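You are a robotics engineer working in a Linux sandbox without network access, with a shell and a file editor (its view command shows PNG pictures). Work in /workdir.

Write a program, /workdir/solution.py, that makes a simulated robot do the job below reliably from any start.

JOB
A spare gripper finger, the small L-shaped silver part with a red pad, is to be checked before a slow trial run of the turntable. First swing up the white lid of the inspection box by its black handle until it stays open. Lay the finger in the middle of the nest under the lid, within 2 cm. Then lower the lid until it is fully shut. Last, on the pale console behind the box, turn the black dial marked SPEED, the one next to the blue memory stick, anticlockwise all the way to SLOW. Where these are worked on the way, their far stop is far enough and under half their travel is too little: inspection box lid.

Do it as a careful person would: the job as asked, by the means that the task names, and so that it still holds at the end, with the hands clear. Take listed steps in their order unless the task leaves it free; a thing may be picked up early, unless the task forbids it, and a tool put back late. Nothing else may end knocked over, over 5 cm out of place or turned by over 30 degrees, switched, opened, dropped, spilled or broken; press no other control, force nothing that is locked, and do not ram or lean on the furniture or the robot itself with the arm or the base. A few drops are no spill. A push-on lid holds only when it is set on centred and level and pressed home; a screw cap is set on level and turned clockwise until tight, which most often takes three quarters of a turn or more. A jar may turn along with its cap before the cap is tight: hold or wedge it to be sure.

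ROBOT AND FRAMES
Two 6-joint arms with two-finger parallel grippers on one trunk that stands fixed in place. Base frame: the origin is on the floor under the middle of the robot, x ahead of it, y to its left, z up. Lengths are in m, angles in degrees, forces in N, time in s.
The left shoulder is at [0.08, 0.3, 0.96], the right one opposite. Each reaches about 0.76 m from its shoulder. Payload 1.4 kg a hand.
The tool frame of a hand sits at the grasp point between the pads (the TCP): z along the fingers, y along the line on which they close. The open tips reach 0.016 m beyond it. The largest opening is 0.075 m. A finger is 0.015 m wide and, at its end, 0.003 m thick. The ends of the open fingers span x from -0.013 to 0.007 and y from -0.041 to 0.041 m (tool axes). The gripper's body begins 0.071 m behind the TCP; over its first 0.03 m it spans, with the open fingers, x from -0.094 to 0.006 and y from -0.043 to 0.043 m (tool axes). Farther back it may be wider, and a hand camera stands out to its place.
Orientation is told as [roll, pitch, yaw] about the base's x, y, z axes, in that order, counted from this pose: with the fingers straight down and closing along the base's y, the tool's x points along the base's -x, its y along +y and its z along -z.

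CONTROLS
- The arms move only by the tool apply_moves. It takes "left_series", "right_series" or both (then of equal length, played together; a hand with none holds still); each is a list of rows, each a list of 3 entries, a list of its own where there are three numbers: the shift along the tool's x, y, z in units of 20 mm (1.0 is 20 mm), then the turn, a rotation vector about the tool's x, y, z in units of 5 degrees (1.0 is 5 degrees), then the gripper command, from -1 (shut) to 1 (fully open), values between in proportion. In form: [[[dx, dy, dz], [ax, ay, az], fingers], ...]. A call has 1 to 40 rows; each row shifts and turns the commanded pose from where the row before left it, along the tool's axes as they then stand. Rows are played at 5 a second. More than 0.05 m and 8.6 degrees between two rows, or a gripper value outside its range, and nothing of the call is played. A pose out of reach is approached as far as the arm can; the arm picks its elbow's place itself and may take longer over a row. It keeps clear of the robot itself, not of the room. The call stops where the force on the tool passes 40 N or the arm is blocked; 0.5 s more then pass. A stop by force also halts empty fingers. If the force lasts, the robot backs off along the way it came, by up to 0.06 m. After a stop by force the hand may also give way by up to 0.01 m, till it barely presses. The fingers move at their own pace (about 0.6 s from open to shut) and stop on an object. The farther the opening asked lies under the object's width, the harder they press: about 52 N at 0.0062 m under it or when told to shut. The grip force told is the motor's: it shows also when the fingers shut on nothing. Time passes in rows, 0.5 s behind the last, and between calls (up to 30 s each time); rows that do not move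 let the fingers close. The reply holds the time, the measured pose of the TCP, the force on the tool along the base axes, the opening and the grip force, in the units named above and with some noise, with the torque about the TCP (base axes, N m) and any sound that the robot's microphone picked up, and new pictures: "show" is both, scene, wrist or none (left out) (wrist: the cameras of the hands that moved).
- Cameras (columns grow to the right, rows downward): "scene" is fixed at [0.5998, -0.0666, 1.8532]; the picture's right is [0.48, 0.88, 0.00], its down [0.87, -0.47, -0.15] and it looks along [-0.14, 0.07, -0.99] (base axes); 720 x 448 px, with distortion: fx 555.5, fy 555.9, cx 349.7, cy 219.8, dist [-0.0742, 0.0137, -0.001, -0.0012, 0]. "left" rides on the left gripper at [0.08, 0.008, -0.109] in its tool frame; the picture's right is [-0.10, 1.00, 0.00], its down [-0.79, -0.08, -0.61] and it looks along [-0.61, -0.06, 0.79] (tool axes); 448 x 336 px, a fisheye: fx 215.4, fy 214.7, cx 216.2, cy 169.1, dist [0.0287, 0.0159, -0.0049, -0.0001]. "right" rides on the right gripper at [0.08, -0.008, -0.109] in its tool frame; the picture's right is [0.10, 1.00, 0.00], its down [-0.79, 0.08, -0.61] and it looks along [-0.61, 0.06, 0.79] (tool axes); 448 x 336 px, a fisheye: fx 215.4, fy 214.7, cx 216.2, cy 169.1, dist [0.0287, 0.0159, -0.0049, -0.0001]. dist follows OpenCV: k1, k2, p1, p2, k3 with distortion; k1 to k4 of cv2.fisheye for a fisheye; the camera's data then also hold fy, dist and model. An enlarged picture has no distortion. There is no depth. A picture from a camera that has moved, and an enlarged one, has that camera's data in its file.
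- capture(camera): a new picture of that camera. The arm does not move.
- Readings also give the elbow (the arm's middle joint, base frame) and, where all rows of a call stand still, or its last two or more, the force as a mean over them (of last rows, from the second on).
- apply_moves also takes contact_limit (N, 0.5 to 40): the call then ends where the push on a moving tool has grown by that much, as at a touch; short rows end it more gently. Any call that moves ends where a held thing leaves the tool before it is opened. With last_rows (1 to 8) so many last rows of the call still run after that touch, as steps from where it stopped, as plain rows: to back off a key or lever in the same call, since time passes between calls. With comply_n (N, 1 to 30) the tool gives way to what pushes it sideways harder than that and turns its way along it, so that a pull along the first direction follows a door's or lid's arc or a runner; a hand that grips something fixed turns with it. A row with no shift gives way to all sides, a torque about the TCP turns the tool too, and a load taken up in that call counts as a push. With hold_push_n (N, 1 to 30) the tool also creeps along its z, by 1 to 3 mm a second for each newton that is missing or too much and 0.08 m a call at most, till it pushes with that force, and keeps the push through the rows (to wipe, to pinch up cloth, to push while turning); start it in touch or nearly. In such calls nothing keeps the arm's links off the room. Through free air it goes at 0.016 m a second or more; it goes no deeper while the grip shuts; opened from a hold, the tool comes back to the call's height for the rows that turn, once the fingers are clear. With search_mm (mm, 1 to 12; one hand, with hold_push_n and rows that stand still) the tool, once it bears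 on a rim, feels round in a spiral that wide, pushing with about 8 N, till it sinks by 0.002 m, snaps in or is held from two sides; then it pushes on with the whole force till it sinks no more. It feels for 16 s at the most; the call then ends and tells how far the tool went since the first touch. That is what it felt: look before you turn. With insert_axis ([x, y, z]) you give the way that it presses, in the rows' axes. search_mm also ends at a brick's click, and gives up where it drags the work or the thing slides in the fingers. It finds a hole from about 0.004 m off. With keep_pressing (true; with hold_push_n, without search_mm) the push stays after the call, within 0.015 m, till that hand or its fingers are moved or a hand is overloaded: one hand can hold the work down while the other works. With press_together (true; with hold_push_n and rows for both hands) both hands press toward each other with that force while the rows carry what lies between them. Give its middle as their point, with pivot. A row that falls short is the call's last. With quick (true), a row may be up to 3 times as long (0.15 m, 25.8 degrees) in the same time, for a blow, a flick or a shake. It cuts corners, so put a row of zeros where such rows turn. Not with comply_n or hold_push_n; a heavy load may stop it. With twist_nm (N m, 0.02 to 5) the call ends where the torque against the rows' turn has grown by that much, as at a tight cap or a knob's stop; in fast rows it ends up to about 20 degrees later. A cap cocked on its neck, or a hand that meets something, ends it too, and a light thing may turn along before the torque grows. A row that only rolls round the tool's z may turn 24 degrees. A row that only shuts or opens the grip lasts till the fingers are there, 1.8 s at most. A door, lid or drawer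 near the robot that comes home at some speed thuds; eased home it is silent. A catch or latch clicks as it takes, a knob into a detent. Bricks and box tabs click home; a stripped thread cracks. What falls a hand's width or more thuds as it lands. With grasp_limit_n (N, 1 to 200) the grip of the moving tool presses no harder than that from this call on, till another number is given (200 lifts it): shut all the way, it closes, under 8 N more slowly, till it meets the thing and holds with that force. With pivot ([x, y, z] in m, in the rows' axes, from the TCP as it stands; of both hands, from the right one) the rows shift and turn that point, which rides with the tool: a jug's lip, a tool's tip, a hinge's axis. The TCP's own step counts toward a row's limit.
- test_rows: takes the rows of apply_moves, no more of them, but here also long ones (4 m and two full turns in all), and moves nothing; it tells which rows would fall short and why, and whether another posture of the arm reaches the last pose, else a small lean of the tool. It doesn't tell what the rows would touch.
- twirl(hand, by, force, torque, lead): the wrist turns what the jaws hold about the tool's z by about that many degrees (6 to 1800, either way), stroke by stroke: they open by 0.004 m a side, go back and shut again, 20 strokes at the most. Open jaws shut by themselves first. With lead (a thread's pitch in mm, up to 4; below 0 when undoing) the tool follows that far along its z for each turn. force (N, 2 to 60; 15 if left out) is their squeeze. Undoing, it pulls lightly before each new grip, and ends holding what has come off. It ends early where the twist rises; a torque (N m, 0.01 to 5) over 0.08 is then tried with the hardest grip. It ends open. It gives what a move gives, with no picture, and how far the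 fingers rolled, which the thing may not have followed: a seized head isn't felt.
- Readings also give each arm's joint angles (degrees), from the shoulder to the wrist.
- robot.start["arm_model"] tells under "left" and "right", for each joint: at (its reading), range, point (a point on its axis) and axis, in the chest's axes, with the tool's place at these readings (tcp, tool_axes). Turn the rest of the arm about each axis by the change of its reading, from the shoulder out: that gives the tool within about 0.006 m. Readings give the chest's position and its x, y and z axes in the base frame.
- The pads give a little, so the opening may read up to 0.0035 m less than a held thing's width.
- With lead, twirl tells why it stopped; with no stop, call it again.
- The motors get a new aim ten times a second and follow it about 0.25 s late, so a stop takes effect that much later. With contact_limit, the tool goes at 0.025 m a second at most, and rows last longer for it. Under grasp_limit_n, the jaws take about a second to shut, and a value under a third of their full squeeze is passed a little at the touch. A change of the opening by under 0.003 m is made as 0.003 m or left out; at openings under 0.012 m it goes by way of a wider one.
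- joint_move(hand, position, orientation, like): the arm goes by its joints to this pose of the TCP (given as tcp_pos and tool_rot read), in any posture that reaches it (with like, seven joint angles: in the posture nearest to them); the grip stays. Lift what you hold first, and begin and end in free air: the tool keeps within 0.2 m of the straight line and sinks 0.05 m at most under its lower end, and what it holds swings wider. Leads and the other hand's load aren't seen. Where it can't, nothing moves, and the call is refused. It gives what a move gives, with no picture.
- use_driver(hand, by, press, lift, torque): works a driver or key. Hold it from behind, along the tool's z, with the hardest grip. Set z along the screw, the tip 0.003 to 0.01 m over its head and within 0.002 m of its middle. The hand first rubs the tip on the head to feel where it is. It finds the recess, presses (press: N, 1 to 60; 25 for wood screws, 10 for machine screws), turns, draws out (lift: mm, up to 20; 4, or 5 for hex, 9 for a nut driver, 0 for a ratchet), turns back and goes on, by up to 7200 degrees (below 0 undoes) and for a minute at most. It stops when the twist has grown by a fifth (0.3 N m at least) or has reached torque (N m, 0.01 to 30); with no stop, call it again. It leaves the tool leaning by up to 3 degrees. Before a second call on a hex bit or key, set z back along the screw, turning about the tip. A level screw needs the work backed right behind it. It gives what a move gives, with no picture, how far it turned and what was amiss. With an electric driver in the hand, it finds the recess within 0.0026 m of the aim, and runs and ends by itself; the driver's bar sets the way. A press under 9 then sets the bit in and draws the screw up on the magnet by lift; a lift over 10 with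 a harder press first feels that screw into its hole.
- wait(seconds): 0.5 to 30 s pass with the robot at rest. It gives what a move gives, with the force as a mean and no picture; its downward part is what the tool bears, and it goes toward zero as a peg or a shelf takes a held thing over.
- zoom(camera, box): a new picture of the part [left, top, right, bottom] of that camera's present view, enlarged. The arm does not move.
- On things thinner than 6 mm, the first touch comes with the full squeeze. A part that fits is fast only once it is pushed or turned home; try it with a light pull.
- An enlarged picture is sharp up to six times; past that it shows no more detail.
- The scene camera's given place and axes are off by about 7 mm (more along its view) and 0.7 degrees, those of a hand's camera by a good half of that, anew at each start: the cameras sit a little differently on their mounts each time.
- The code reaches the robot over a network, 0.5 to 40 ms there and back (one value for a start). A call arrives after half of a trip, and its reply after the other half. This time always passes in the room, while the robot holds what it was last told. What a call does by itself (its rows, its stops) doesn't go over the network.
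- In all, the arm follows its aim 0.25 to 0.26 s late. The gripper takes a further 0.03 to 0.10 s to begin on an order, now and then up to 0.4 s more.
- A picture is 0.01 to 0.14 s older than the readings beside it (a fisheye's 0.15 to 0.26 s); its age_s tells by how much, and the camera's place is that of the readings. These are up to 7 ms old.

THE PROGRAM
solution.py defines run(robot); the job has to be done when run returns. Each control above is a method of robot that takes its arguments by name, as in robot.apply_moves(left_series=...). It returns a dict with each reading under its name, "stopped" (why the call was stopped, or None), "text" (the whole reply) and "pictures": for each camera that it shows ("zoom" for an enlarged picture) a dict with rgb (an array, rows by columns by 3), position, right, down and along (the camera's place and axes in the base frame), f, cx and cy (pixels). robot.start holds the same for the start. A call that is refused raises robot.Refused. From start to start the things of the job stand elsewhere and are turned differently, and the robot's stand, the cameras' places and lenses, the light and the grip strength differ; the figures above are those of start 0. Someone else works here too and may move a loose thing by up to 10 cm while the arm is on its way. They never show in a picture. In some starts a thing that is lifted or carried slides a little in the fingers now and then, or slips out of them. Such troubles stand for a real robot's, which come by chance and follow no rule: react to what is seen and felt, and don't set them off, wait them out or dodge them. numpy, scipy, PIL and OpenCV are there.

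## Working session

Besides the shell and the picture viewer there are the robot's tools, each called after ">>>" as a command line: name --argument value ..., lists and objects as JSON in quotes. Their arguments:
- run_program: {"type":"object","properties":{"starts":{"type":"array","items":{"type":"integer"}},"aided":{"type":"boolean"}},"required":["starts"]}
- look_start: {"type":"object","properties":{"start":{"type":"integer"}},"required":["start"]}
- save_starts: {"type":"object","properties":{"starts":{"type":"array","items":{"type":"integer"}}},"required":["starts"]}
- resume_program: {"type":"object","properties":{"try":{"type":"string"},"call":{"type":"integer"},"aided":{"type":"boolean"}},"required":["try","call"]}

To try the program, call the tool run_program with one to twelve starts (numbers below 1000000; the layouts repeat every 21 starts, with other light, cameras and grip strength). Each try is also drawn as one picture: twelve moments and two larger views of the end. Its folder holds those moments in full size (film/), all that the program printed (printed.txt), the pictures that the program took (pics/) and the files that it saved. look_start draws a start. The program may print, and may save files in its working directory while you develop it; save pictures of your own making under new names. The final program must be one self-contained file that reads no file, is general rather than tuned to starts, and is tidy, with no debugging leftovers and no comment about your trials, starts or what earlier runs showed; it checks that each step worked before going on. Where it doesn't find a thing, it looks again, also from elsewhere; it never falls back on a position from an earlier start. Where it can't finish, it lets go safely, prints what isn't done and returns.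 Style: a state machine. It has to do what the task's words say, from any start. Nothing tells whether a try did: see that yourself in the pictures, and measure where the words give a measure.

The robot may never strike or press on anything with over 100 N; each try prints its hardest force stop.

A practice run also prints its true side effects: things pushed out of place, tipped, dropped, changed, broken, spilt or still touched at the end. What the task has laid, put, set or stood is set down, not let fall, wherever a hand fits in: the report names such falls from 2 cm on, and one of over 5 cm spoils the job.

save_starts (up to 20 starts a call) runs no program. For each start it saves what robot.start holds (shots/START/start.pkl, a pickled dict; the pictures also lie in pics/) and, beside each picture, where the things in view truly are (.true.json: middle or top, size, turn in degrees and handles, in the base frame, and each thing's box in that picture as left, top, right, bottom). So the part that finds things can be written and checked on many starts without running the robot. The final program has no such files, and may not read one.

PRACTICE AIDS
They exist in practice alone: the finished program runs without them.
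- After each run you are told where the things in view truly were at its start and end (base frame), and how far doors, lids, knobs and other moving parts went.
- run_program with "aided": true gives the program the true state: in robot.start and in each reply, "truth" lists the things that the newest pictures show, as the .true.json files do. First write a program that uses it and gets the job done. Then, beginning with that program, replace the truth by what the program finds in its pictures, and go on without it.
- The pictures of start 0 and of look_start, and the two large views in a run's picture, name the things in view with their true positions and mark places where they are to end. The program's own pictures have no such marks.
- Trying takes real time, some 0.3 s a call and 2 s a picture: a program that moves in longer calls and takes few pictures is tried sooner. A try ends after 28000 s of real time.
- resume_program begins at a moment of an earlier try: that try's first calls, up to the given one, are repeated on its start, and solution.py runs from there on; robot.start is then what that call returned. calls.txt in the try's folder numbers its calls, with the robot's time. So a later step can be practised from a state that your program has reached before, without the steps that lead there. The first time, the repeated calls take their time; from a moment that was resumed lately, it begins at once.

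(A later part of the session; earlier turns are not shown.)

```bash
cd /workdir && sed -n 1,420p tools/final.py
```

```text
"""Open the inspection box, lay the spare finger in its nest, shut it, and turn SPEED to SLOW.

The box, the console and the finger are found by laying their outlines on the pictures. The same
fit tells how far a hand is from where its joints read, so each hand is measured anew before it
touches anything. The job is a state machine; see State, Job and run at the end.
"""

from collections import Counter
from contextlib import suppress
from dataclasses import dataclass
from enum import Enum
from itertools import combinations, product

import cv2
import numpy as np
from scipy.spatial.transform import Rotation

# ---------------------------------------------------------------- geometry

DOWN = np.diag([-1.0, 1.0, -1.0])  # tool axes at roll = pitch = yaw = 0


def rot(axes, degrees):
    return Rotation.from_euler(axes, degrees, degrees=True).as_matrix()


def pose(position=(0.0, 0.0, 0.0), axes=np.eye(3)):
    """A 4 x 4 pose; both arguments may be stacks."""
    position, axes = np.asarray(position, float), np.asarray(axes, float)
    out = np.zeros(np.broadcast_shapes(position.shape[:-1], axes.shape[:-2]) + (4, 4))
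    out[..., :3, :3], out[..., :3, 3], out[..., 3, 3] = axes, position, 1.0
    return out


def inv(frame):
    return np.linalg.inv(frame)


def carry(frame, points):
    """Points given in a frame (or in each of a stack of frames), told in its parent."""
    points = np.asarray(points, float)
    if points.ndim == 1:
        return frame[..., :3, :3] @ points + frame[..., :3, 3]
    return points @ np.swapaxes(frame[..., :3, :3], -1, -2) + frame[..., None, :3, 3]


def turned_about(point, axes):
    return pose(point, axes) @ pose(-np.asarray(point, float))


def nudge(step):
    """The pose for a shift (first three) and a rotation vector (last three)."""
    step = np.asarray(step, float)
    return pose(step[..., :3], Rotation.from_rotvec(step[..., 3:]).as_matrix())


def step_of(frame):
    return np.r_[frame[:3, 3], Rotation.from_matrix(frame[:3, :3]).as_rotvec()]


def unit(vectors):
    vectors = np.asarray(vectors, float)
    return vectors / (np.linalg.norm(vectors, axis=-1, keepdims=True) + 1e-12)


def line_between(start, end, shift=0.02, turn=6.0):
    """Poses along the straight way from start (left out) to end."""
    step = step_of(inv(start) @ end)
    count = max(np.linalg.norm(step[:3]) / shift, np.degrees(np.linalg.norm(step[3:])) / turn)
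    count = max(1, int(np.ceil(count)))
    return start @ nudge(np.arange(1, count + 1)[:, None] / count * step)


# ---------------------------------------------------------------- the cell
# The inspection box and the console are bolted to one bench. Their drawing is given in the
# cell frame: origin on the floor under the lid's middle, x along the hinge, y from the hinge
# toward the handle. Where that frame lies is found in the pictures.

BENCH_TOP = 0.800
BASE_TOP = 0.8283
CONSOLE_TOP = 0.8604
LID = (-0.073, 0.073, -0.061, 0.056, 0.829, 0.889)
CONSOLE = (-0.0935, 0.3155, -0.3547, -0.1672, BENCH_TOP, CONSOLE_TOP)
HINGE = np.array([0.0, -0.067, 0.837])
HANDLE = np.array([0.0, 0.039, 0.921])
LID_TRAVEL = 95.0
NEST = np.array([0.0, -0.003, 0.824])
NEST_HALF = np.array([0.060, 0.045])
DISPLAY = np.array([0.034, 0.090, 0.8305])
DISPLAY_HALF = np.array([0.042, 0.015])
PINS = np.array([(-0.032, -0.003, 0.828), (0.032, -0.003, 0.828)])
DIAL = np.array([-0.008, -0.322, 0.880])
DIAL_TOP = 0.889
SLOW_HEADING = -40.0  # of the dial's pointer at its anticlockwise stop


def block(x0, x1, y0, y1, z0, z1, frame=np.eye(4)):
    """A solid block, as the inverse of its pose and its half sizes."""
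    low, high = np.array([x0, y0, z0]), np.array([x1, y1, z1])
    return inv(frame @ pose((low + high) / 2)), (high - low) / 2


def lid_frame(angle):
    return turned_about(HINGE, rot("x", angle))


def lid_angle_at(place):
    """The lid's angle when its handle is at this place."""
    (_, y, z), (_, shut_y, shut_z) = place - HINGE, HANDLE - HINGE
    return np.degrees(np.arctan2(z, y) - np.arctan2(shut_z, shut_y))


def solids(lid_angle):
    lid = lid_frame(lid_angle)
    return {
        "bench": block(-0.130, 1.2, -0.395, 0.383, 0.0, BENCH_TOP),
        "left post": block(-0.135, -0.095, 0.348, 0.388, 0.0, 1.6),
        "right post": block(-0.135, -0.095, -0.400, -0.360, 0.0, 1.6),
        "beam": block(-0.135, -0.095, -0.400, 0.388, 1.50, 1.6),
        "base": block(-0.085, 0.085, -0.080, 0.1155, BENCH_TOP, NEST[2]),
        "front rim": block(-0.085, 0.085, 0.042, 0.1155, BENCH_TOP, BASE_TOP),
        "near rim": block(-0.085, -0.060, -0.080, 0.042, BENCH_TOP, BASE_TOP),
        "far rim": block(0.060, 0.085, -0.080, 0.042, BENCH_TOP, BASE_TOP),
        "near pin": block(-0.0345, -0.0295, -0.0055, -0.0005, NEST[2], 0.832),
        "far pin": block(0.0295, 0.0345, -0.0055, -0.0005, NEST[2], 0.832),
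        "display": block(-0.008, 0.076, 0.075, 0.105, BASE_TOP, 0.8305),
        "check button": block(-0.061, -0.039, 0.076, 0.098, BASE_TOP, 0.834),
        "lid": block(*LID, lid),
        "handle": block(-0.050, 0.050, 0.034, 0.044, 0.889, 0.926, lid),
        "console": block(*CONSOLE),
        "buttons": block(-0.076, 0.108, -0.225, -0.197, CONSOLE_TOP, 0.866),
        "socket": block(-0.084, -0.0565, -0.333, -0.311, CONSOLE_TOP, 0.8745),
        "stick": block(-0.079, -0.061, -0.3265, -0.3175, CONSOLE_TOP, 0.919),
        "dial": block(-0.022, 0.006, -0.341, -0.303, CONSOLE_TOP, DIAL_TOP),
        "other dials": block(0.057, 0.255, -0.345, -0.300, CONSOLE_TOP, 0.892),
        "stop button": block(0.250, 0.294, -0.233, -0.189, CONSOLE_TOP, 0.910),
        "screws": block(0.118, 0.150, -0.010, 0.100, BENCH_TOP, 0.813),
        "plates": block(0.165, 0.470, -0.130, 0.102, BENCH_TOP, 0.835),
    }


def distance_to(solid, points):
    frame, half = solid
    over = np.abs(carry(frame, points)) - half
    return np.linalg.norm(np.maximum(over, 0), axis=-1) + np.minimum(over.max(axis=-1), 0)


def hidden_by(solid, eye, points, shrink=0.002):
    """Which of the points the solid hides from the eye (or from each of a stack of eyes)."""
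    frame, half = solid
    start = carry(frame, eye)[..., None, :]
    way = carry(frame, points) - start + 1e-12
    near, far = (shrink - half - start) / way, (half - shrink - start) / way
    enter, leave = np.minimum(near, far).max(axis=-1), np.maximum(near, far).min(axis=-1)
    return (enter < leave) & (enter < 1) & (leave > 0)


# ---------------------------------------------------------------- the arms

SIGN = {"left": 1.0, "right": -1.0}
JOINT_LOW = np.array([-148.0, -88.0, 2.0, -80.0, 2.0, -118.0])
JOINT_HIGH = np.array([173.0, 118.0, 175.0, 80.0, 178.0, 118.0])
FRICTION = np.array([0.18, 0.78, 0.30, 0.23, 0.27, 0.25])  # degrees by which the motors trail their aim
PLAY = np.array([0.16, 0.0, 0.0, 0.0, 0.0, 0.08])  # degrees by which the links trail the motors
# Between goals the elbow stays bent, since friction reads as a large force on a stretched arm.
EASY_LOW = np.array([-120.0, -20.0, 45.0, -70.0, 15.0, -108.0])
EASY_HIGH = np.array([120.0, 100.0, 135.0, 70.0, 165.0, 108.0])
PARKED = np.array([0.0, 0.0, 120.0, 60.0, 90.0, 0.0])
LOOKOUT = np.array([0.0, -10.0, 90.0, 75.0, 90.0, 0.0])
UPPER_ARM, FOREARM, FOREARM_OFFSET, WRIST = 0.264, 0.245, 0.060, 0.0738
TCP_FROM_WRIST = np.array([0.044, 0.0, 0.1665])
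TIP = 0.016
MAX_OPENING = 0.075


def shoulder(side):
    return np.array([0.06, 0.3 * SIGN[side], 0.96])


def link_frames(side, joints):
    """Frames of the upper arm, forearm, wrist link and tool for a stack of joint angles."""
    sign, q = SIGN[side], np.atleast_2d(joints).T[:, :, None]
    upper = pose(shoulder(side), rot("z", -sign * q[0])) @ pose([0.02, 0, 0], rot("y", q[1]))
    fore = upper @ pose([0, 0, UPPER_ARM], rot("y", q[2]))
    wrist = fore @ pose([-FOREARM_OFFSET, 0, FOREARM], rot("y", q[3]))
    roll = wrist @ pose([0, 0, WRIST], rot("x", -sign * (q[4] - 90)) @ rot("z", -sign * q[5]))
    return upper, fore, wrist, roll @ pose(TCP_FROM_WRIST)


def solve_joints(side, tools, offsets=0.0):
    """Joint angles for a stack of tool poses, and how much reach is to spare (m).

    Both the angles and their readings, which are less by the offsets, must keep within range."""
    sign, tools = SIGN[side], np.reshape(tools, (-1, 4, 4))
    wrist = carry(tools, -TCP_FROM_WRIST) - shoulder(side)
    heading = np.degrees(np.arctan2(wrist[:, 1], wrist[:, 0]))
    local = rot("z", -heading[:, None]) @ tools[:, :3, :3]
    pitch = np.arctan2(local[:, 0, 2], local[:, 2, 2]) % (2 * np.pi)
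    swing = -np.arcsin(np.clip(local[:, 1, 2], -1, 1))
    rest = Rotation.from_euler("YX", np.c_[pitch, swing]).inv().as_matrix() @ local
    roll = np.arctan2(rest[:, 1, 0], rest[:, 0, 0])
    out = np.hypot(wrist[:, 0], wrist[:, 1]) - 0.02 - WRIST * np.sin(pitch)
    up = wrist[:, 2] - WRIST * np.cos(pitch)
    fore, span = np.hypot(FOREARM, FOREARM_OFFSET), np.hypot(out, up)
    bend = np.arccos(np.clip((span**2 - UPPER_ARM**2 - fore**2) / (2 * UPPER_ARM * fore), -1, 1))
    lift = np.arctan2(out, up) - np.arctan2(fore * np.sin(bend), UPPER_ARM + fore * np.cos(bend))
    elbow = bend + np.arctan2(FOREARM_OFFSET, FOREARM)
    joints = np.degrees(np.c_[-sign * np.radians(heading), lift, elbow, pitch - lift - elbow,
                              np.pi / 2 - sign * swing, -sign * roll])
    low, high = JOINT_LOW + np.maximum(offsets, 0), JOINT_HIGH + np.minimum(offsets, 0)
    to_limit = np.minimum(joints - low, high - joints).min(axis=1)
    return joints, np.minimum(UPPER_ARM + fore - span, 0.003 * to_limit)


# A jaw's sections, from the tip back: z, least x and thickness, in the tool frame.
JAW = [(TIP, -0.006, 0.004), (0.0, -0.018, 0.008), (-0.015, -0.032, 0.013),
       (-0.030, -0.057, 0.019), (-0.047, -0.096, 0.027), (-0.060, -0.096, 0.027)]


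def jaw_points(way, opening):
    return np.array([(x, way * (opening / 2 + out), z) for z, back, thick in JAW
                     for x in np.linspace(0.007, back, 2 + int(-back / 0.025)) for out in (0, thick)])


def gap_to_jaws(tools, opening, points):
    """Least gap between some points and the jaws' outer faces, for each of a stack of tool poses."""
    x, y, z = np.moveaxis(carry(inv(tools), points), -1, 0)
    depths, _, thickness = np.transpose(JAW[::-1])
    over = np.stack([0.9 * (np.abs(y) - opening / 2 - np.interp(z, depths, thickness)), x - 0.007], axis=-1)
    return (np.linalg.norm(np.maximum(over, 0), axis=-1) + np.minimum(over.max(axis=-1), 0)).min(axis=-1)


def hand_balls(side):
    """Balls (x, y, z, radius) in the tool frame that stand for the hand behind its jaws."""
    body = [(x, y, -0.075, 0.018) for x in (-0.008, -0.045, -0.085) for y in (-0.03, 0.0, 0.03)]
    motors = [(-0.044, 0.0, z, 0.033) for z in (-0.11, -0.14, -0.17)] + [(-0.095, 0.0, -0.10, 0.02)]
    camera = [(x, 0.004 * SIGN[side], -0.122, 0.009) for x in (0.005, 0.025, 0.045, 0.065)]
    return np.array(body + motors + camera + [(0.088, 0.008 * SIGN[side], -0.119, 0.021)])


UPPER_BALLS = np.array([(0, 0, z, 0.045) for z in (0.13, 0.20, 0.264)])
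FORE_BALLS = np.array([(-FOREARM_OFFSET, 0, z, 0.042) for z in np.linspace(0.03, FOREARM, 7)])
WRIST_BALLS = np.array([(0, 0, 0.035, 0.04), (-0.055, 0, WRIST, 0.038), (-0.05, 0, 0.035, 0.03)])
TRUNK = block(-0.2, 0.10, -0.38, 0.38, 0.0, 1.3)
OTHER_ARM = {"left": block(0.0, 0.38, -0.37, -0.23, 0.85, 1.3), "right": block(0.0, 0.38, 0.23, 0.37, 0.85, 1.3)}


def clearance(side, joints, opening, cell, things, spare_jaws=()):
    """Least gap between the arm and the solids or the robot itself, for each of a stack of joint
    angles. The jaws may touch the solids named in spare_jaws."""
    jaws = np.vstack([jaw_points(way, opening) for way in (-1, 1)])
    parts = UPPER_BALLS, FORE_BALLS, WRIST_BALLS, np.vstack([hand_balls(side), np.c_[jaws, np.zeros(len(jaws))]])
    points = np.hstack([carry(frame, balls[:, :3]) for frame, balls in zip(link_frames(side, joints), parts)])
    radii, wrist = np.vstack(parts)[:, 3], len(UPPER_BALLS) + len(FORE_BALLS)
    gaps = [distance_to(OTHER_ARM[side], points) - radii, (distance_to(TRUNK, points) - radii)[:, wrist:]]
    points = carry(inv(cell), points)
    for name, solid in things.items():
        gaps.append((distance_to(solid, points) - radii)[:, :len(radii) - len(jaws) * (name in spare_jaws)])
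    return np.hstack(gaps).min(axis=1)


# ---------------------------------------------------------------- cameras and outlines


class View:
    """A picture with its camera. The pose is the camera's, as the robot tells it."""

    def __init__(self, picture):
        self.rgb = picture["rgb"]
        left, _, right = np.linalg.svd(np.column_stack([picture[k] for k in ("right", "down", "along")]))
        self.pose = pose(picture["position"], left @ right)
        self.focal = np.array([picture["f"], picture.get("fy", picture["f"])])
        self.centre = np.array([picture["cx"], picture["cy"]]) - 0.5
        self.model, self.dist = picture.get("model"), picture.get("dist")
        self.blind = np.zeros(self.rgb.shape[:2], np.uint8)
        self._slopes, self._masks = {}, {}

    def pixels(self, points):
        """Where points in the camera's frame appear; far outside if they can't be seen."""
        depth = np.maximum(points[..., 2:], 1e-3)
        flat, k = points[..., :2] / depth, self.dist
        square = (flat**2).sum(axis=-1, keepdims=True)
        if self.model == "fisheye":
            angle = np.arctan(np.sqrt(square) + 1e-9)
            bent = np.polyval([k[3], k[2], k[1], k[0], 1], angle**2)
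            flat = np.where(angle > 1.12, 9.0, flat * angle * bent / np.sqrt(square + 1e-18))
        elif self.model == "radial":
            skew = 2 * flat * (flat @ [k[3], k[2]])[..., None] + square * np.array([k[3], k[2]])
            flat = np.where(square > 2, 9.0, flat * np.polyval([k[4], k[1], k[0], 1], square) + skew)
        return np.clip(flat * self.focal + self.centre, -9999, 9999)

    def rays(self, pixels):
        """Directions in the camera's frame that lead to these pixels."""
        pixels = np.reshape(pixels, (-1, 2))
        flat = np.clip((pixels - self.centre) / self.focal, -1.1, 1.1)
        for _ in range(30):
            flat = flat + (pixels - self.pixels(np.c_[flat, np.ones(len(flat))])).clip(-20, 20) / self.focal
        return np.c_[flat, np.ones(len(flat))]

    def on_level(self, pixels, camera, height):
        """Where the rays through these pixels meet a level plane; nan if they don't."""
        rays = self.rays(pixels) @ camera[:3, :3].T
        length = (height - camera[2, 3]) / np.where(rays[:, 2:] < -0.05, rays[:, 2:], np.nan)
        return camera[:3, 3] + length * rays

    def mask(self, colour):
        """Where the picture has a colour, judged against its own cast."""
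        if not self._masks:
            smooth = cv2.GaussianBlur(self.rgb, (0, 0), 0.7) + 10.0
            bright = smooth[smooth.sum(axis=2) >= np.median(smooth.sum(axis=2))]
            red, green, blue = cv2.split(np.log(smooth / np.median(bright, axis=0)))
            self._masks = {"red": (red - green > 0.30) & (green - blue < 0.5 * (red - green)),
                           "orange": (red - green > 0.12) & (green - blue > 0.5),
                           "green": (green - red > 0.35) & (green - blue > 0.2),
                           "blue": (blue - red > 0.55) & (blue - green > 0.3),
                           "grey": np.abs(red - blue) < 0.25}
        return self._masks[colour]

    def spots(self, colour):
        """Middles and areas of the patches of a colour."""
        patches = self.mask(colour) & (self.blind == 0)
        _, _, stats, middles = cv2.connectedComponentsWithStats(patches.astype(np.uint8))
        return middles[1:], stats[1:, cv2.CC_STAT_AREA]

    def sees(self, pixels, margin=3):
        height, width = self.blind.shape
        inside = ((pixels >= margin) & (pixels < [width - 1 - margin, height - 1 - margin])).all(axis=-1)
        return inside & (sample(self.blind, pixels) == 0)

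    def slopes(self, blur):
        """Gradients of brightness and of two colour contrasts, as (rows, columns, 3, 2)."""
        if blur not in self._slopes:
            tone = np.log(self.rgb + 0.25 * np.median(self.rgb) + 8).astype(np.float32)
            red, green, blue = cv2.split(cv2.GaussianBlur(tone, (0, 0), blur))
            planes = cv2.merge([(red + green + blue) / 3, (red - green) / 2, (red + green) / 4 - blue / 2])
            self._slopes[blur] = np.stack([cv2.Sobel(planes, cv2.CV_32F, 1, 0), cv2.Sobel(planes, cv2.CV_32F, 0, 1)],
                                          axis=-1) * (blur + 0.7) / 8
        return self._slopes[blur]


def sample(image, pixels):
    index = np.rint(pixels).astype(int)
    return image[np.clip(index[..., 1], 0, image.shape[0] - 1), np.clip(index[..., 0], 0, image.shape[1] - 1)]


def sample_smoothly(image, pixels):
    """The image's values between its pixels, for a table of places."""
    planes = image.reshape(*image.shape[:2], -1)
    where = pixels.astype(np.float32)
    values = [cv2.remap(np.ascontiguousarray(planes[..., k]), where, None, cv2.INTER_LINEAR,
                        borderMode=cv2.BORDER_REPLICATE) for k in range(planes.shape[2])]
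    return np.stack(values, axis=-1).reshape(pixels.shape[:-1] + image.shape[2:])


# An outline is an array with a row for each point on an edge: its place, the edge's direction,
# a direction across the edge toward its darker side (zero if not known), and a weight.

def edge(start, end, darker=(0, 0, 0), weight=1.0, spacing=0.005):
    start, end = np.array(start, float), np.array(end, float)
    count = max(2, round(np.linalg.norm(end - start) / spacing))
    places = start + (np.arange(count)[:, None] + 0.5) / count * (end - start)
    return np.hstack([places, np.tile(np.r_[unit(end - start), darker, weight], (count, 1))])


def circle(x, y, z, radius, dark=0, weight=1.0, count=14):
    """A level circle; dark is 1 if it is darker inside, -1 if outside."""
    angles = np.arange(count) * 2 * np.pi / count
    out = np.c_[np.cos(angles), np.sin(angles), np.zeros(count)]
    return np.c_[[x, y, z] + radius * out, np.cross([0, 0, 1], out), -dark * out, np.full(count, weight)]


def knob(x, y, foot, top, radius, eye, dark=0, weight=1.0):
    """The rim of a short upright cylinder, as seen from the eye."""
    rim = circle(x, y, top, radius, dark, weight)
    rim[((rim[:, :2] - [x, y]) * (eye[:2] - rim[:, :2])).sum(axis=1) > 0, 2] = foot
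    return rim


def polygon(corners, z, dark=0, weight=1.0, spacing=0.005):
    """A level polygon with its corners anticlockwise."""
    corners = np.c_[corners, np.full(len(corners), z)]
    return np.vstack([edge(a, b, dark * np.cross([0, 0, 1], unit(b - a)), weight, spacing)
                      for a, b in zip(corners, np.roll(corners, -1, axis=0))])


def rectangle(x0, x1, y0, y1, z, dark=0, weight=1.0, spacing=0.005):
    return polygon([(x0, y0), (x1, y0), (x1, y1), (x0, y1)], z, dark, weight, spacing)


def rod(start, end, radius, eye, weight=1.0, spacing=0.004):
    """The two sides of a dark round rod, as seen from the eye."""
    start, end = np.array(start, float), np.array(end, float)
    across = unit(np.cross(end - start, start - eye))
    return np.vstack([edge(start + way * radius * across, end + way * radius * across, -way * across, weight, spacing)
                      for way in (-1, 1)])


def block_edges(x0, x1, y0, y1, z0, z1, eye, rounding=0.0, dark=0, weight=1.0, spacing=0.008):
    """The edges of a block that show from the eye; dark tells of its rim against what lies behind."""
    ends, found = np.array([[x0, x1], [y0, y1], [z0, z1]]), []
    for along, (high_a, high_b) in product(range(3), product((0, 1), repeat=2)):
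        a, b = (along + 1) % 3, (along + 2) % 3
        out_a, out_b = np.eye(3)[a] * (2 * high_a - 1), np.eye(3)[b] * (2 * high_b - 1)
        axis = np.eye(3)[a] * ends[a, high_a] + np.eye(3)[b] * ends[b, high_b]
        facing = [(eye - axis) @ out > 0 for out in (out_a, out_b)]
        if not any(facing):
            continue
        axis -= rounding * (out_a + out_b)
        out = unit(out_a + out_b)
        if not all(facing):
            across = unit(np.cross(np.eye(3)[along], axis - eye))
            out = across * np.sign(across @ out)
        start, end = (axis + rounding * out + np.eye(3)[along] * (ends[along, k] + (1 - 2 * k) * rounding)
                      for k in (0, 1))
        found.append(edge(start, end, -dark * out * (not all(facing)), weight, spacing))
    return np.vstack(found)


def moved(frame, outline):
    axes = frame[:3, :3].T
```

```bash
cd /workdir && sed -n 420,830p tools/final.py
```

```text
    axes = frame[:3, :3].T
    return np.c_[carry(frame, outline[:, :3]), outline[:, 3:6] @ axes, outline[:, 6:9] @ axes, outline[:, 9]]


def unhidden(outline, eye, things):
    hidden = np.any([hidden_by(solid, eye, outline[:, :3]) for solid in things], axis=0)
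    return outline[~hidden]


def lid_outline(eye, angle):
    frame = lid_frame(angle)
    eye = carry(inv(frame), eye)
    y, z = HANDLE[1:]
    handle = np.vstack([rod((-0.035, y, z), (0.035, y, z), 0.0048, eye, 1.5)]
                       + [rod((x, y, 0.890), (x, y, 0.911), 0.0048, eye, 1.5) for x in (-0.045, 0.045)])
    return moved(frame, np.vstack([block_edges(*LID, eye, 0.0015, weight=0.6), unhidden(handle, eye, [block(*LID)])]))


def cell_outline(eye, lid_angle):
    """The edges of the box's base, the console and the bench that show from the eye."""
    parts = [
        block_edges(-0.0848, 0.0848, -0.081, 0.1155, BENCH_TOP - 0.0015, BASE_TOP, eye, 0.0015, dark=1),
        rectangle(-0.005, 0.073, 0.0778, 0.1017, 0.830, dark=1, weight=0.6),
        knob(-0.050, 0.087, BASE_TOP, 0.8335, 0.0106, eye, dark=-1, weight=1.5),
        block_edges(*CONSOLE, eye, weight=0.6, spacing=0.012),
        rectangle(0.120, 0.2305, -0.229, -0.195, 0.861, dark=1, weight=0.6, spacing=0.012),
        block_edges(-0.084, -0.0565, -0.333, -0.311, CONSOLE_TOP, 0.8745, eye, dark=1, weight=0.6, spacing=0.005),
        block_edges(-0.079, -0.061, -0.3264, -0.3176, 0.8745, 0.9188, eye, 0.001, weight=0.6, spacing=0.006),
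        rod((0.0503, -0.084, 0.812), (0.0503, -0.165, 0.812), 0.0048, eye, 0.6, 0.008),
        edge((-0.1297, -0.33, BENCH_TOP), (-0.1297, 0.32, BENCH_TOP), (-1, 0, 0), 0.6, 0.016),
    ]
    parts += [circle(x, y, 0.830, 0.0038, -1, 0.6, 8) for x in (-0.0795, 0.0795) for y in (-0.0482, 0.0678)]
    parts += [knob(x, -0.211, 0.863, 0.865, 0.011, eye, dark=1, weight=1.5) for x in (-0.062, -0.010, 0.094)]
    parts += [knob(x, DIAL[1], 0.861, 0.8675, 0.0134, eye, dark=1, weight=0.6) for x in (DIAL[0], 0.074, 0.151)]
    if lid_angle > 45:
        (x0, y0), (x1, y1) = NEST[:2] - NEST_HALF, NEST[:2] + NEST_HALF
        parts.append(rectangle(x0, x1, y0, y1, BASE_TOP, dark=-1, weight=0.4))
    things = solids(lid_angle)
    return unhidden(np.vstack(parts), eye, [things[name] for name in ("base", "console", "stick", "lid")])


def whole_outline(eye, lid_angle):
    things = solids(lid_angle)
    return np.vstack([cell_outline(eye, lid_angle),
                      unhidden(lid_outline(eye, lid_angle), eye, [things["base"], things["console"]])])


class Match:
    """An outline laid over a view. Poses are those of the outline's frame in the camera's."""

    def __init__(self, view, outline, frame):
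        outline = outline[view.sees(view.pixels(carry(frame, outline[:, :3])))]
        self.view, self.places, self.weights = view, outline[:, :3], outline[:, 9]
        self.signed = np.any(outline[:, 6:9] != 0, axis=1)
        self.pixels, ahead, dark = (view.pixels(carry(frame, self.places + 0.001 * way))
                                    for way in (0, outline[:, 3:6], outline[:, 6:9]))
        normals = unit((ahead - self.pixels)[:, ::-1] * [1, -1])
        to_dark = (normals * (dark - self.pixels)).sum(axis=1, keepdims=True) > 0
        self.normals = np.where(to_dark, -normals, normals).astype(np.float32)

    def response(self, slopes):
        """How much like the edges that are sought these gradients are (0 to 1), and how strong."""
        across = slopes[..., 0] * self.normals[:, :1] + slopes[..., 1] * self.normals[:, 1:]
        across[..., 0] *= (across[..., 0] > 0) | ~self.signed
        power = np.einsum("...k,...k", across, across)
        return (power / (np.einsum("...kl,...kl", slopes, slopes) + 0.015**2)) ** 2, power

    def scores(self, frames, blur):
        """How well the outline fits at each of some poses near its own."""
        out = []
        for some in np.array_split(frames, 1 + len(frames) * len(self.places) // 30000):
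            pixels = self.view.pixels(carry(some, self.places))
            likeness, _ = self.response(sample(self.view.slopes(blur), pixels))
            out.append(likeness @ self.weights / (self.weights.sum() + 1e-9))
        return np.concatenate(out)

    def edges_near(self, reach, blur):
        """For each point the best edge within reach along its normal, and the trust in it."""
        offsets = np.arange(-reach, reach + 0.01, 0.25)[:, None]
        probes = self.pixels + offsets[:, None] * self.normals
        likeness, power = self.response(sample_smoothly(self.view.slopes(blur), probes))
        peak = np.zeros(power.shape, bool)
        peak[1:-1] = (power[1:-1] >= power[:-2]) & (power[1:-1] > power[2:])
        trust = peak * likeness * self.view.sees(probes, 1)
        best = (trust * np.exp(-0.5 * (offsets / reach) ** 2) * power**0.15).argmax(axis=0), np.arange(len(self.places))
        return probes[best], trust[best]


def fit_outline(view, outline_at, frames_of, spread, coarsest=4.0, tries=1500):
    """Lay an outline on a view: a search from coarse to fine, then least squares on its edges.

    frames_of turns a stack of unknowns into poses of the outline in the camera's frame, and
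    outline_at gives the outline for an eye. spread tells how far from zero the unknowns are to be
    expected: one by one, or as their covariance. Returns the unknowns, the share of the outline
    that was found, and the unknowns' new covariance."""
    scale = np.diag(spread) if np.ndim(spread) == 1 else np.linalg.cholesky(spread)
    size, random = len(scale), np.random.default_rng(0)

    def frames_at(guesses):
        return frames_of(np.atleast_2d(guesses) @ scale.T)

    def outline_for(guess):
        return outline_at(inv(frames_at(guess)[0])[:3, 3])

    def misses(match, guess, targets):
        """How far the points lie off their targets, and how that changes with the unknowns."""
        pixels = view.pixels(carry(frames_at(guess + 1e-3 * np.eye(size + 1, size, -1)), match.places))
        across = ((pixels - targets) * match.normals).sum(axis=-1)
        return across[0], (across[1:] - across[0]).T * 1e3

    def refine(guess):
        for reach in (4.0, 3.0, 3.0, 2.0, 2.0):
            match = Match(view, outline, frames_at(guess)[0])
            if len(match.places) < 12:
                return guess, 0.0, np.eye(size)
            targets, trust = match.edges_near(reach, 0.8)
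            for _ in range(3):
                miss, slope = misses(match, guess, targets)
                weights = match.weights * trust / (1 + (miss / (0.35 * reach)) ** 2) ** 2
                normal = slope.T @ (weights[:, None] * slope) + np.eye(size)
                guess = guess - np.linalg.solve(normal, slope.T @ (weights * miss) + guess)
        return guess, weights.sum() / match.weights.sum(), np.linalg.inv(normal)

    pool = np.zeros((1, size))
    for blur, stride in ((coarsest, 99.0), (coarsest, coarsest), (2.5, 2.0), (1.5, 1.3), (1.5, 0.9), (0.8, 0.6)):
        match = Match(view, outline_for(pool[0]), frames_at(pool[0])[0])
        _, slope = misses(match, pool[0], match.pixels)
        firmness = slope.T @ slope / (max(len(slope), 1) * stride**2) + 0.7 * np.eye(size)
        strides = np.linalg.cholesky(np.linalg.inv(firmness))
        parents = pool[random.integers(len(pool), size=tries)]
        pool = np.vstack([pool, parents + random.standard_normal((tries, size)) @ strides.T])
        pool = pool[np.argsort(0.002 * (pool**2).sum(axis=1) - match.scores(frames_at(pool), blur))[:20]]
    outline = outline_for(pool[0])
    guess, share, doubt = max(map(refine, [*pool[:10:3], np.zeros(size)]), key=lambda fit: fit[1])
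    return scale @ guess, share, scale @ doubt @ scale.T


def mask_own_hand(view, tool, opening):
    """Mark what the jaws and the hand's body cover in a hand camera's view."""
    to_camera = inv(view.pose) @ tool
    body = np.array(list(product((0.008, -0.1), (-0.05, 0.0, 0.05), (-0.055, -0.085))))
    for points in (jaw_points(-1, opening), jaw_points(1, opening), body):
        seen = carry(to_camera, points)
        seen[:, 2] = np.maximum(seen[:, 2], 0.5 * np.linalg.norm(seen[:, :2], axis=1))
        cv2.fillConvexPoly(view.blind, cv2.convexHull(np.rint(view.pixels(seen)).astype(np.int32)), 1)
    view.blind = cv2.dilate(view.blind, np.ones((13, 13), np.uint8))


# ---------------------------------------------------------------- finding things

# How much of an outline has to be found for a fit to count, and for it to be beyond doubt.
FAIR_SHARE, SURE_SHARE = 0.26, 0.34

COLOUR_MARKS = [("orange", (-0.050, 0.087, 0.834)), ("blue", (-0.010, -0.211, 0.866)),
                ("blue", (-0.070, -0.322, 0.900)), ("green", (0.094, -0.211, 0.866)),
                ("red", (0.272, -0.211, 0.900)), ("red", (0.223, -0.322, 0.880))]


def flat_nudge(steps):
    """Poses for a stack of shifts along x and y and turns about z."""
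    return nudge(np.c_[steps[:, :2], np.zeros((len(steps), 3)), steps[:, 2]])


def guess_cell(view):
    """The cell's pose from pairs of coloured controls, or None."""
    found = []
    for colour, mark in COLOUR_MARKS:
        middles, areas = view.spots(colour)
        largest = [k for k in np.argsort(-areas)[:8] if areas[k] >= 8]
        places = view.on_level(middles[largest], view.pose, mark[2])
        found += [(np.array(mark), place) for place in places if np.isfinite(place).all()]
    guesses = []
    for (mark_a, place_a), (mark_b, place_b) in combinations(found, 2):
        drawn, seen = (mark_b - mark_a)[:2], (place_b - place_a)[:2]
        if np.linalg.norm(drawn) > 0.09 and abs(np.linalg.norm(seen) / np.linalg.norm(drawn) - 1) < 0.12:
            axes = rot("z", np.degrees(np.arctan2(seen[1], seen[0]) - np.arctan2(drawn[1], drawn[0])))
            cell = pose((place_a + place_b - axes @ (mark_a + mark_b)) / 2, axes)
            agreeing = {tuple(mark) for mark, place in found if np.linalg.norm(carry(cell, mark) - place) < 0.025}
            frame = inv(view.pose) @ cell
            match = Match(view, whole_outline(inv(frame)[:3, 3], 0.0), frame)
            guesses.append((len(agreeing) + 5 * match.scores(frame[None], 2.5)[0], cell))
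    return max(guesses, key=lambda guess: guess[0])[1] if guesses else None


def fit_scene(view, cell, lid_angle):
    """Fit the cell to a view of the fixed camera. Returns the cell's pose, the camera's pose in
    the cell, and the share of the outline that was found."""
    def frames_of(steps):
        return nudge(steps[:, 3:]) @ inv(view.pose) @ cell @ flat_nudge(steps[:, :3])

    spread = [0.012, 0.012, 0.02, 0.004, 0.004, 0.010, 0.008, 0.008, 0.008]
    steps, share, _ = fit_outline(view, lambda eye: whole_outline(eye, lid_angle), frames_of, spread, 2.5, 700)
    return cell @ flat_nudge(steps[None, :3])[0], inv(frames_of(steps[None])[0]), share


# The spare finger in its own frame: origin in its middle, x along its long leg toward the
# padded end, the foot toward -y.
FINGER_CORNERS = np.array([(-0.0275, -0.0148), (-0.0183, -0.0148), (-0.014, 0.0033), (0.0275, 0.0033),
                           (0.0275, 0.011), (0.0125, 0.015), (-0.0275, 0.015)])
FINGER_HOLES = [(-0.022, 0.0072), (-0.0228, -0.007)]
FINGER_HALF = 0.008
FINGER_PAD = np.array([0.017, 0.0018, 0.0])
FINGER_CORE = np.array([(x, 0.009, 0.0) for x in np.linspace(-0.015, 0.02, 8)] + [(-0.021, 0, 0), (-0.022, -0.011, 0)])
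FINGER_BLOCKS = [block(-0.0275, 0.0275, 0.0033, 0.011, -FINGER_HALF, FINGER_HALF),
                 block(-0.0275, 0.0125, 0.0033, 0.015, -FINGER_HALF, FINGER_HALF),
                 block(-0.0275, -0.0183, -0.0148, 0.015, -FINGER_HALF, FINGER_HALF)]
FINGER_RIM = np.vstack([polygon(FINGER_CORNERS, z, spacing=0.002)[:, :3] for z in (-FINGER_HALF, FINGER_HALF)])
# The ways it can rest: on either flat side, on the back of its long leg, on the ends of both legs
# and on the back of its foot.
FINGER_RESTS = [np.eye(3), rot("x", 180), rot("x", -90), rot("zx", (-21.5, 90)), rot("y", -90)]


def underside(finger):
    return carry(finger, FINGER_RIM)[:, 2].min()


def finger_outline(eye):
    """The finger's edges that show from the eye. Those seen end on count for little."""
    near, sight = np.copysign(FINGER_HALF, eye[2]), unit(eye)
    parts = [polygon(FINGER_CORNERS, near, spacing=0.003), polygon(FINGER_CORNERS, -near, weight=0.5, spacing=0.003),
             block_edges(0.008, 0.026, 0.0005, 0.0034, -0.006, 0.006, eye, dark=1, spacing=0.003)]
    parts += [edge((x, y, -near), (x, y, near), spacing=0.003) for x, y in FINGER_CORNERS[[0, 1, 3, 4, 6]]]
    parts += [circle(x, y, near, 0.002, dark=1, weight=1.5 * abs(sight[2]), count=8) for x, y in FINGER_HOLES]
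    outline = np.vstack(parts)
    outline[:, 9] *= np.linalg.norm(np.cross(outline[:, 3:6], sight), axis=1)
    hidden = np.any([hidden_by(solid, eye, outline[:, :3], 0.0004) for solid in FINGER_BLOCKS], axis=0)
    return outline[~hidden]


def silvery(view, frames):
    """How far the finger's body is in view and grey at these poses in the camera's frame (0 to 1)."""
    pixels = view.pixels(carry(frames, FINGER_CORE))
    grey = np.minimum(sample(view.mask("grey"), pixels).mean(axis=-1) / 0.8, 1)
    return grey**2 * np.minimum(view.sees(pixels).mean(axis=-1) / 0.6, 1)


def jaw_outline():
    """The rims of the fully open jaws as their own hand's camera sees them, in the tool frame."""
    parts = []
    for way in (-1, 1):
        rim = [(0.006, way * y, z) for y, z in ((0.0405, 0.015), (0.0453, -0.0114), (0.0594, -0.0448))]
        parts += [edge(a, b, spacing=0.003) for a, b in zip(rim, rim[1:])]
        parts += [edge((-0.0085, way * 0.0375, 0.0103), (-0.0352, way * 0.0375, -0.0297), spacing=0.004),
                  edge((0.006, way * 0.0385, 0.0156), (0.006, way * 0.0402, 0.0156))]
    return np.vstack(parts)


def fit_mount(view, in_tool):
    """How a hand's camera sits off its given pose in the tool frame, by the fully open jaws in its
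    view, and the share of their outline that was found. It is farthest off along its view."""
    def fit_near(depth):
        guess = pose((0, 0, depth))
        steps, share, _ = fit_outline(view, lambda eye: jaw_outline(),
                                      lambda steps: inv(in_tool @ guess @ nudge(steps)),
                                      [0.003] * 3 + [0.005] * 3, tries=800)
        return guess @ nudge(steps), share

    return max(map(fit_near, np.linspace(-0.012, 0.012, 5)), key=lambda fit: fit[1])


def fit_lid(view, camera, expected):
    """The lid's angle in a view, or None. Other angles are tried if it isn't as expected."""
    def fit_near(angle):
        steps, share, _ = fit_outline(view, lambda eye: lid_outline(eye, 0.0),
                                      lambda steps: inv(camera) @ lid_frame(angle + steps), [5.0], tries=60)
        return share, float(np.clip(angle + steps[0], 0, LID_TRAVEL))

    share, angle = fit_near(expected)
    if share < 0.3:
        share, angle = max([(share, angle)] + [fit_near(other) for other in np.linspace(0, LID_TRAVEL, 8)])
    return angle if share > 0.2 else None


def dial_frame(setting):
    """The dial's pose at a setting in degrees clockwise from SLOW; x is along its pointer."""
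    return pose(DIAL, rot("z", SLOW_HEADING - setting))


def dial_outline(eye):
    top = DIAL_TOP - DIAL[2]
    return np.vstack([block_edges(-0.01875, 0.01875, -0.00425, 0.00425, -0.011, top, eye, 0.001, dark=1, spacing=0.002),
                      rectangle(0.004, 0.0175, -0.00115, 0.00115, top, dark=-1, weight=2.0, spacing=0.002)])


def fit_dial(view, camera):
    """The dial's setting in a view, or None."""
    def fit_near(setting):
        frame = inv(camera) @ dial_frame(setting)
        steps, share, _ = fit_outline(view, dial_outline, lambda steps: frame @ flat_nudge(steps),
                                      [0.002, 0.002, 0.15], 2.5, 200)
        return share, setting - np.degrees(steps[2])

    share, setting = max(fit_near(setting) for setting in (0, 25, 50, 75, 100))
    return setting if share > 0.2 else None


def support_height(place):
    """Height of what a thing at this place in the cell rests on."""
    if (np.abs(place[:2] - NEST[:2]) < NEST_HALF).all():
        return NEST[2]
    if (np.abs(place[:2] - DISPLAY[:2]) < DISPLAY_HALF).all():
        return DISPLAY[2]
    return BASE_TOP if distance_to(solids(0.0)["base"], np.r_[place[:2], BENCH_TOP + 0.01]) < 0 else BENCH_TOP


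def fit_finger(view, camera, guess, leaning=False):
    """Fit the finger's pose to a view, from a guess of it in the cell. Only if it may be leaning on
    something can it tilt and rise freely. Returns the pose and the share of its outline found,
    which is marked down unless it lies flat: on edge, its outline is easily mistaken."""
    def poses_of(steps):
        return pose(guess[:3, 3]) @ nudge(steps) @ pose(axes=guess[:3, :3])

    spread = [0.005, 0.005, 0.005, 0.3, 0.3, 0.15] if leaning else [0.003, 0.003, 0.0015, 0.02, 0.02, 0.09]
    steps, share, _ = fit_outline(view, finger_outline, lambda steps: inv(camera) @ poses_of(steps), spread, 2.5,
                                  1200 if leaning else 250)
    finger = poses_of(steps)
    return finger, share * silvery(view, inv(camera) @ finger) * (0.75 + 0.25 * abs(finger[2, 2]))


def pad_places(view, camera):
    """Where the finger's pad may be: at the largest of the small red patches on the bench or the
    box, and anywhere over the box's display, which is red too, if something grey covers that."""
    middles, areas = view.spots("red")
    places = []
    for middle, area in sorted(zip(middles, areas), key=lambda spot: -spot[1]):
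        if (np.abs(view.on_level(middle, camera, DISPLAY[2])[0] - DISPLAY)[:2] < DISPLAY_HALF).all():
            continue
        for height in (BENCH_TOP, NEST[2], BASE_TOP):
            place = view.on_level(middle, camera, height + FINGER_HALF)[0]
            if not np.isfinite(place).all() or abs(support_height(place) - height) > 0.003:
                continue
            size = area * (np.linalg.norm(place - camera[:3, 3]) / view.focal[0]) ** 2
            on_bench = -0.14 < place[0] < 0.45 and -0.17 < place[1] < 0.40
            if size < 4e-4 and on_bench and distance_to(solids(0.0)["plates"], place) > 0:
                places.append(place)
    display = DISPLAY + [(x, y, 0.0) for x in np.linspace(-0.035, 0.035, 11) for y in (-0.007, 0.0, 0.007)]
    patches = display[:, None] + [(x, y, 0.0) for x, y in product((-0.003, 0.0, 0.003), repeat=2)]
    pixels = view.pixels(carry(inv(camera), patches))
    covered = (view.sees(pixels) & sample(view.mask("grey"), pixels)).all(axis=1).any()
    return places[:4] + (list(display + [0, 0, FINGER_HALF]) if covered else [])


def search_finger(view, camera, places):
    """The finger's pose with its pad at one of these places, and the share of its outline found."""
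    guesses, shifts = [], pose([(x, y, 0) for x, y in product((-0.002, 0, 0.002), repeat=2)])
    for place, rest in product(places, FINGER_RESTS):
        height = support_height(place) - underside(pose(axes=rest))
        pad = place + (place - camera[:3, 3]) * (height + rest[2] @ FINGER_PAD - place[2]) / (place - camera[:3, 3])[2]
        for sector in range(0, 360, 30):
            axes = rot("z", sector + np.arange(-12, 13, 6.0)[:, None]) @ rest
            poses = (shifts[:, None] @ pose(pad - axes @ FINGER_PAD, axes)).reshape(-1, 4, 4)
            frames = inv(camera) @ poses
            match = Match(view, finger_outline(inv(frames[22])[:3, 3]), frames[22])
            if len(match.places) > 40:
                scores = match.scores(frames, 2.0) * silvery(view, frames)
                guesses.append((scores.max(), poses[scores.argmax()]))
    best = [guess for _, guess in sorted(guesses, key=lambda guess: -guess[0])[:6]]
    fits = [(None, 0.0)] + [fit_finger(view, camera, guess) for guess in best]
    if all(share < SURE_SHARE for _, share in fits):
        leaning = [fit_finger(view, camera, guess, leaning=True) for guess in best]
        fits += [(finger, share - 0.05) for finger, share in leaning]
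    return max(fits, key=lambda fit: fit[1])


# ---------------------------------------------------------------- one hand


class Trouble(Exception):
    """A step did not go as it should."""


def zoom_on(robot, name, view, camera, target, size):
    """A new, enlarged picture of that much of the cell around the target."""
    seen = carry(inv(camera), target)
    whole = np.array(view.blind.shape[::-1])
    half = np.minimum(size / 2 * view.focal[0] / np.linalg.norm(seen) * whole / whole[1], whole / 2)
    middle = np.clip(view.pixels(seen), half, whole - half)
    box = np.rint(np.r_[middle - half, middle + half]).astype(int).tolist()
    tile = View(robot.zoom(camera=name, box=box)["pictures"]["zoom"])
    tile.pose = view.pose
    return tile


class Hand:
    """Moves one arm. Goals are true tool poses in the cell frame.

    Each joint's reading is off by a little. The hand's camera measures these offsets together
    with the cell's pose. Each joint also trails its aim by friction and play, so the aim leads it."""

    # How much the offsets (degrees) and the cell's pose (m, m, rad) seem to change between postures.
    DRIFT = np.diag([0.10, 0.15, 0.15, 0.25, 0.25, 0.3, 0.0003, 0.0003, 0.0005]) ** 2

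    def __init__(self, robot, side):
        self.robot, self.side = robot, side
        self.note(robot.start)
        self.aim, self.trend, self.grip = self.tool, np.zeros(6), MAX_OPENING
        self.cell, self.first_doubt, self.doubt = None, None, None
        self.offsets, self.measured = np.zeros(6), False
        self.mount, self.mount_share = np.eye(4), 0.35
        self.field = View(robot.start["pictures"][side])
        self.camera_in_tool = inv(self.tool) @ self.field.pose
        self.measure_mount(self.field)
        mask_own_hand(self.field, self.tool, MAX_OPENING)
        self.shunned = []  # postures that did not work out

    def note(self, reply):
        self.tool = pose(reply[f"{self.side}_tcp_pos"], rot("xyz", reply[f"{self.side}_tool_rot"]) @ DOWN)
        self.reading = solve_joints(self.side, self.tool)[0][0]
        self.opening = reply[f"{self.side}_opening"]

    def learn_cell(self, cell, error):
```

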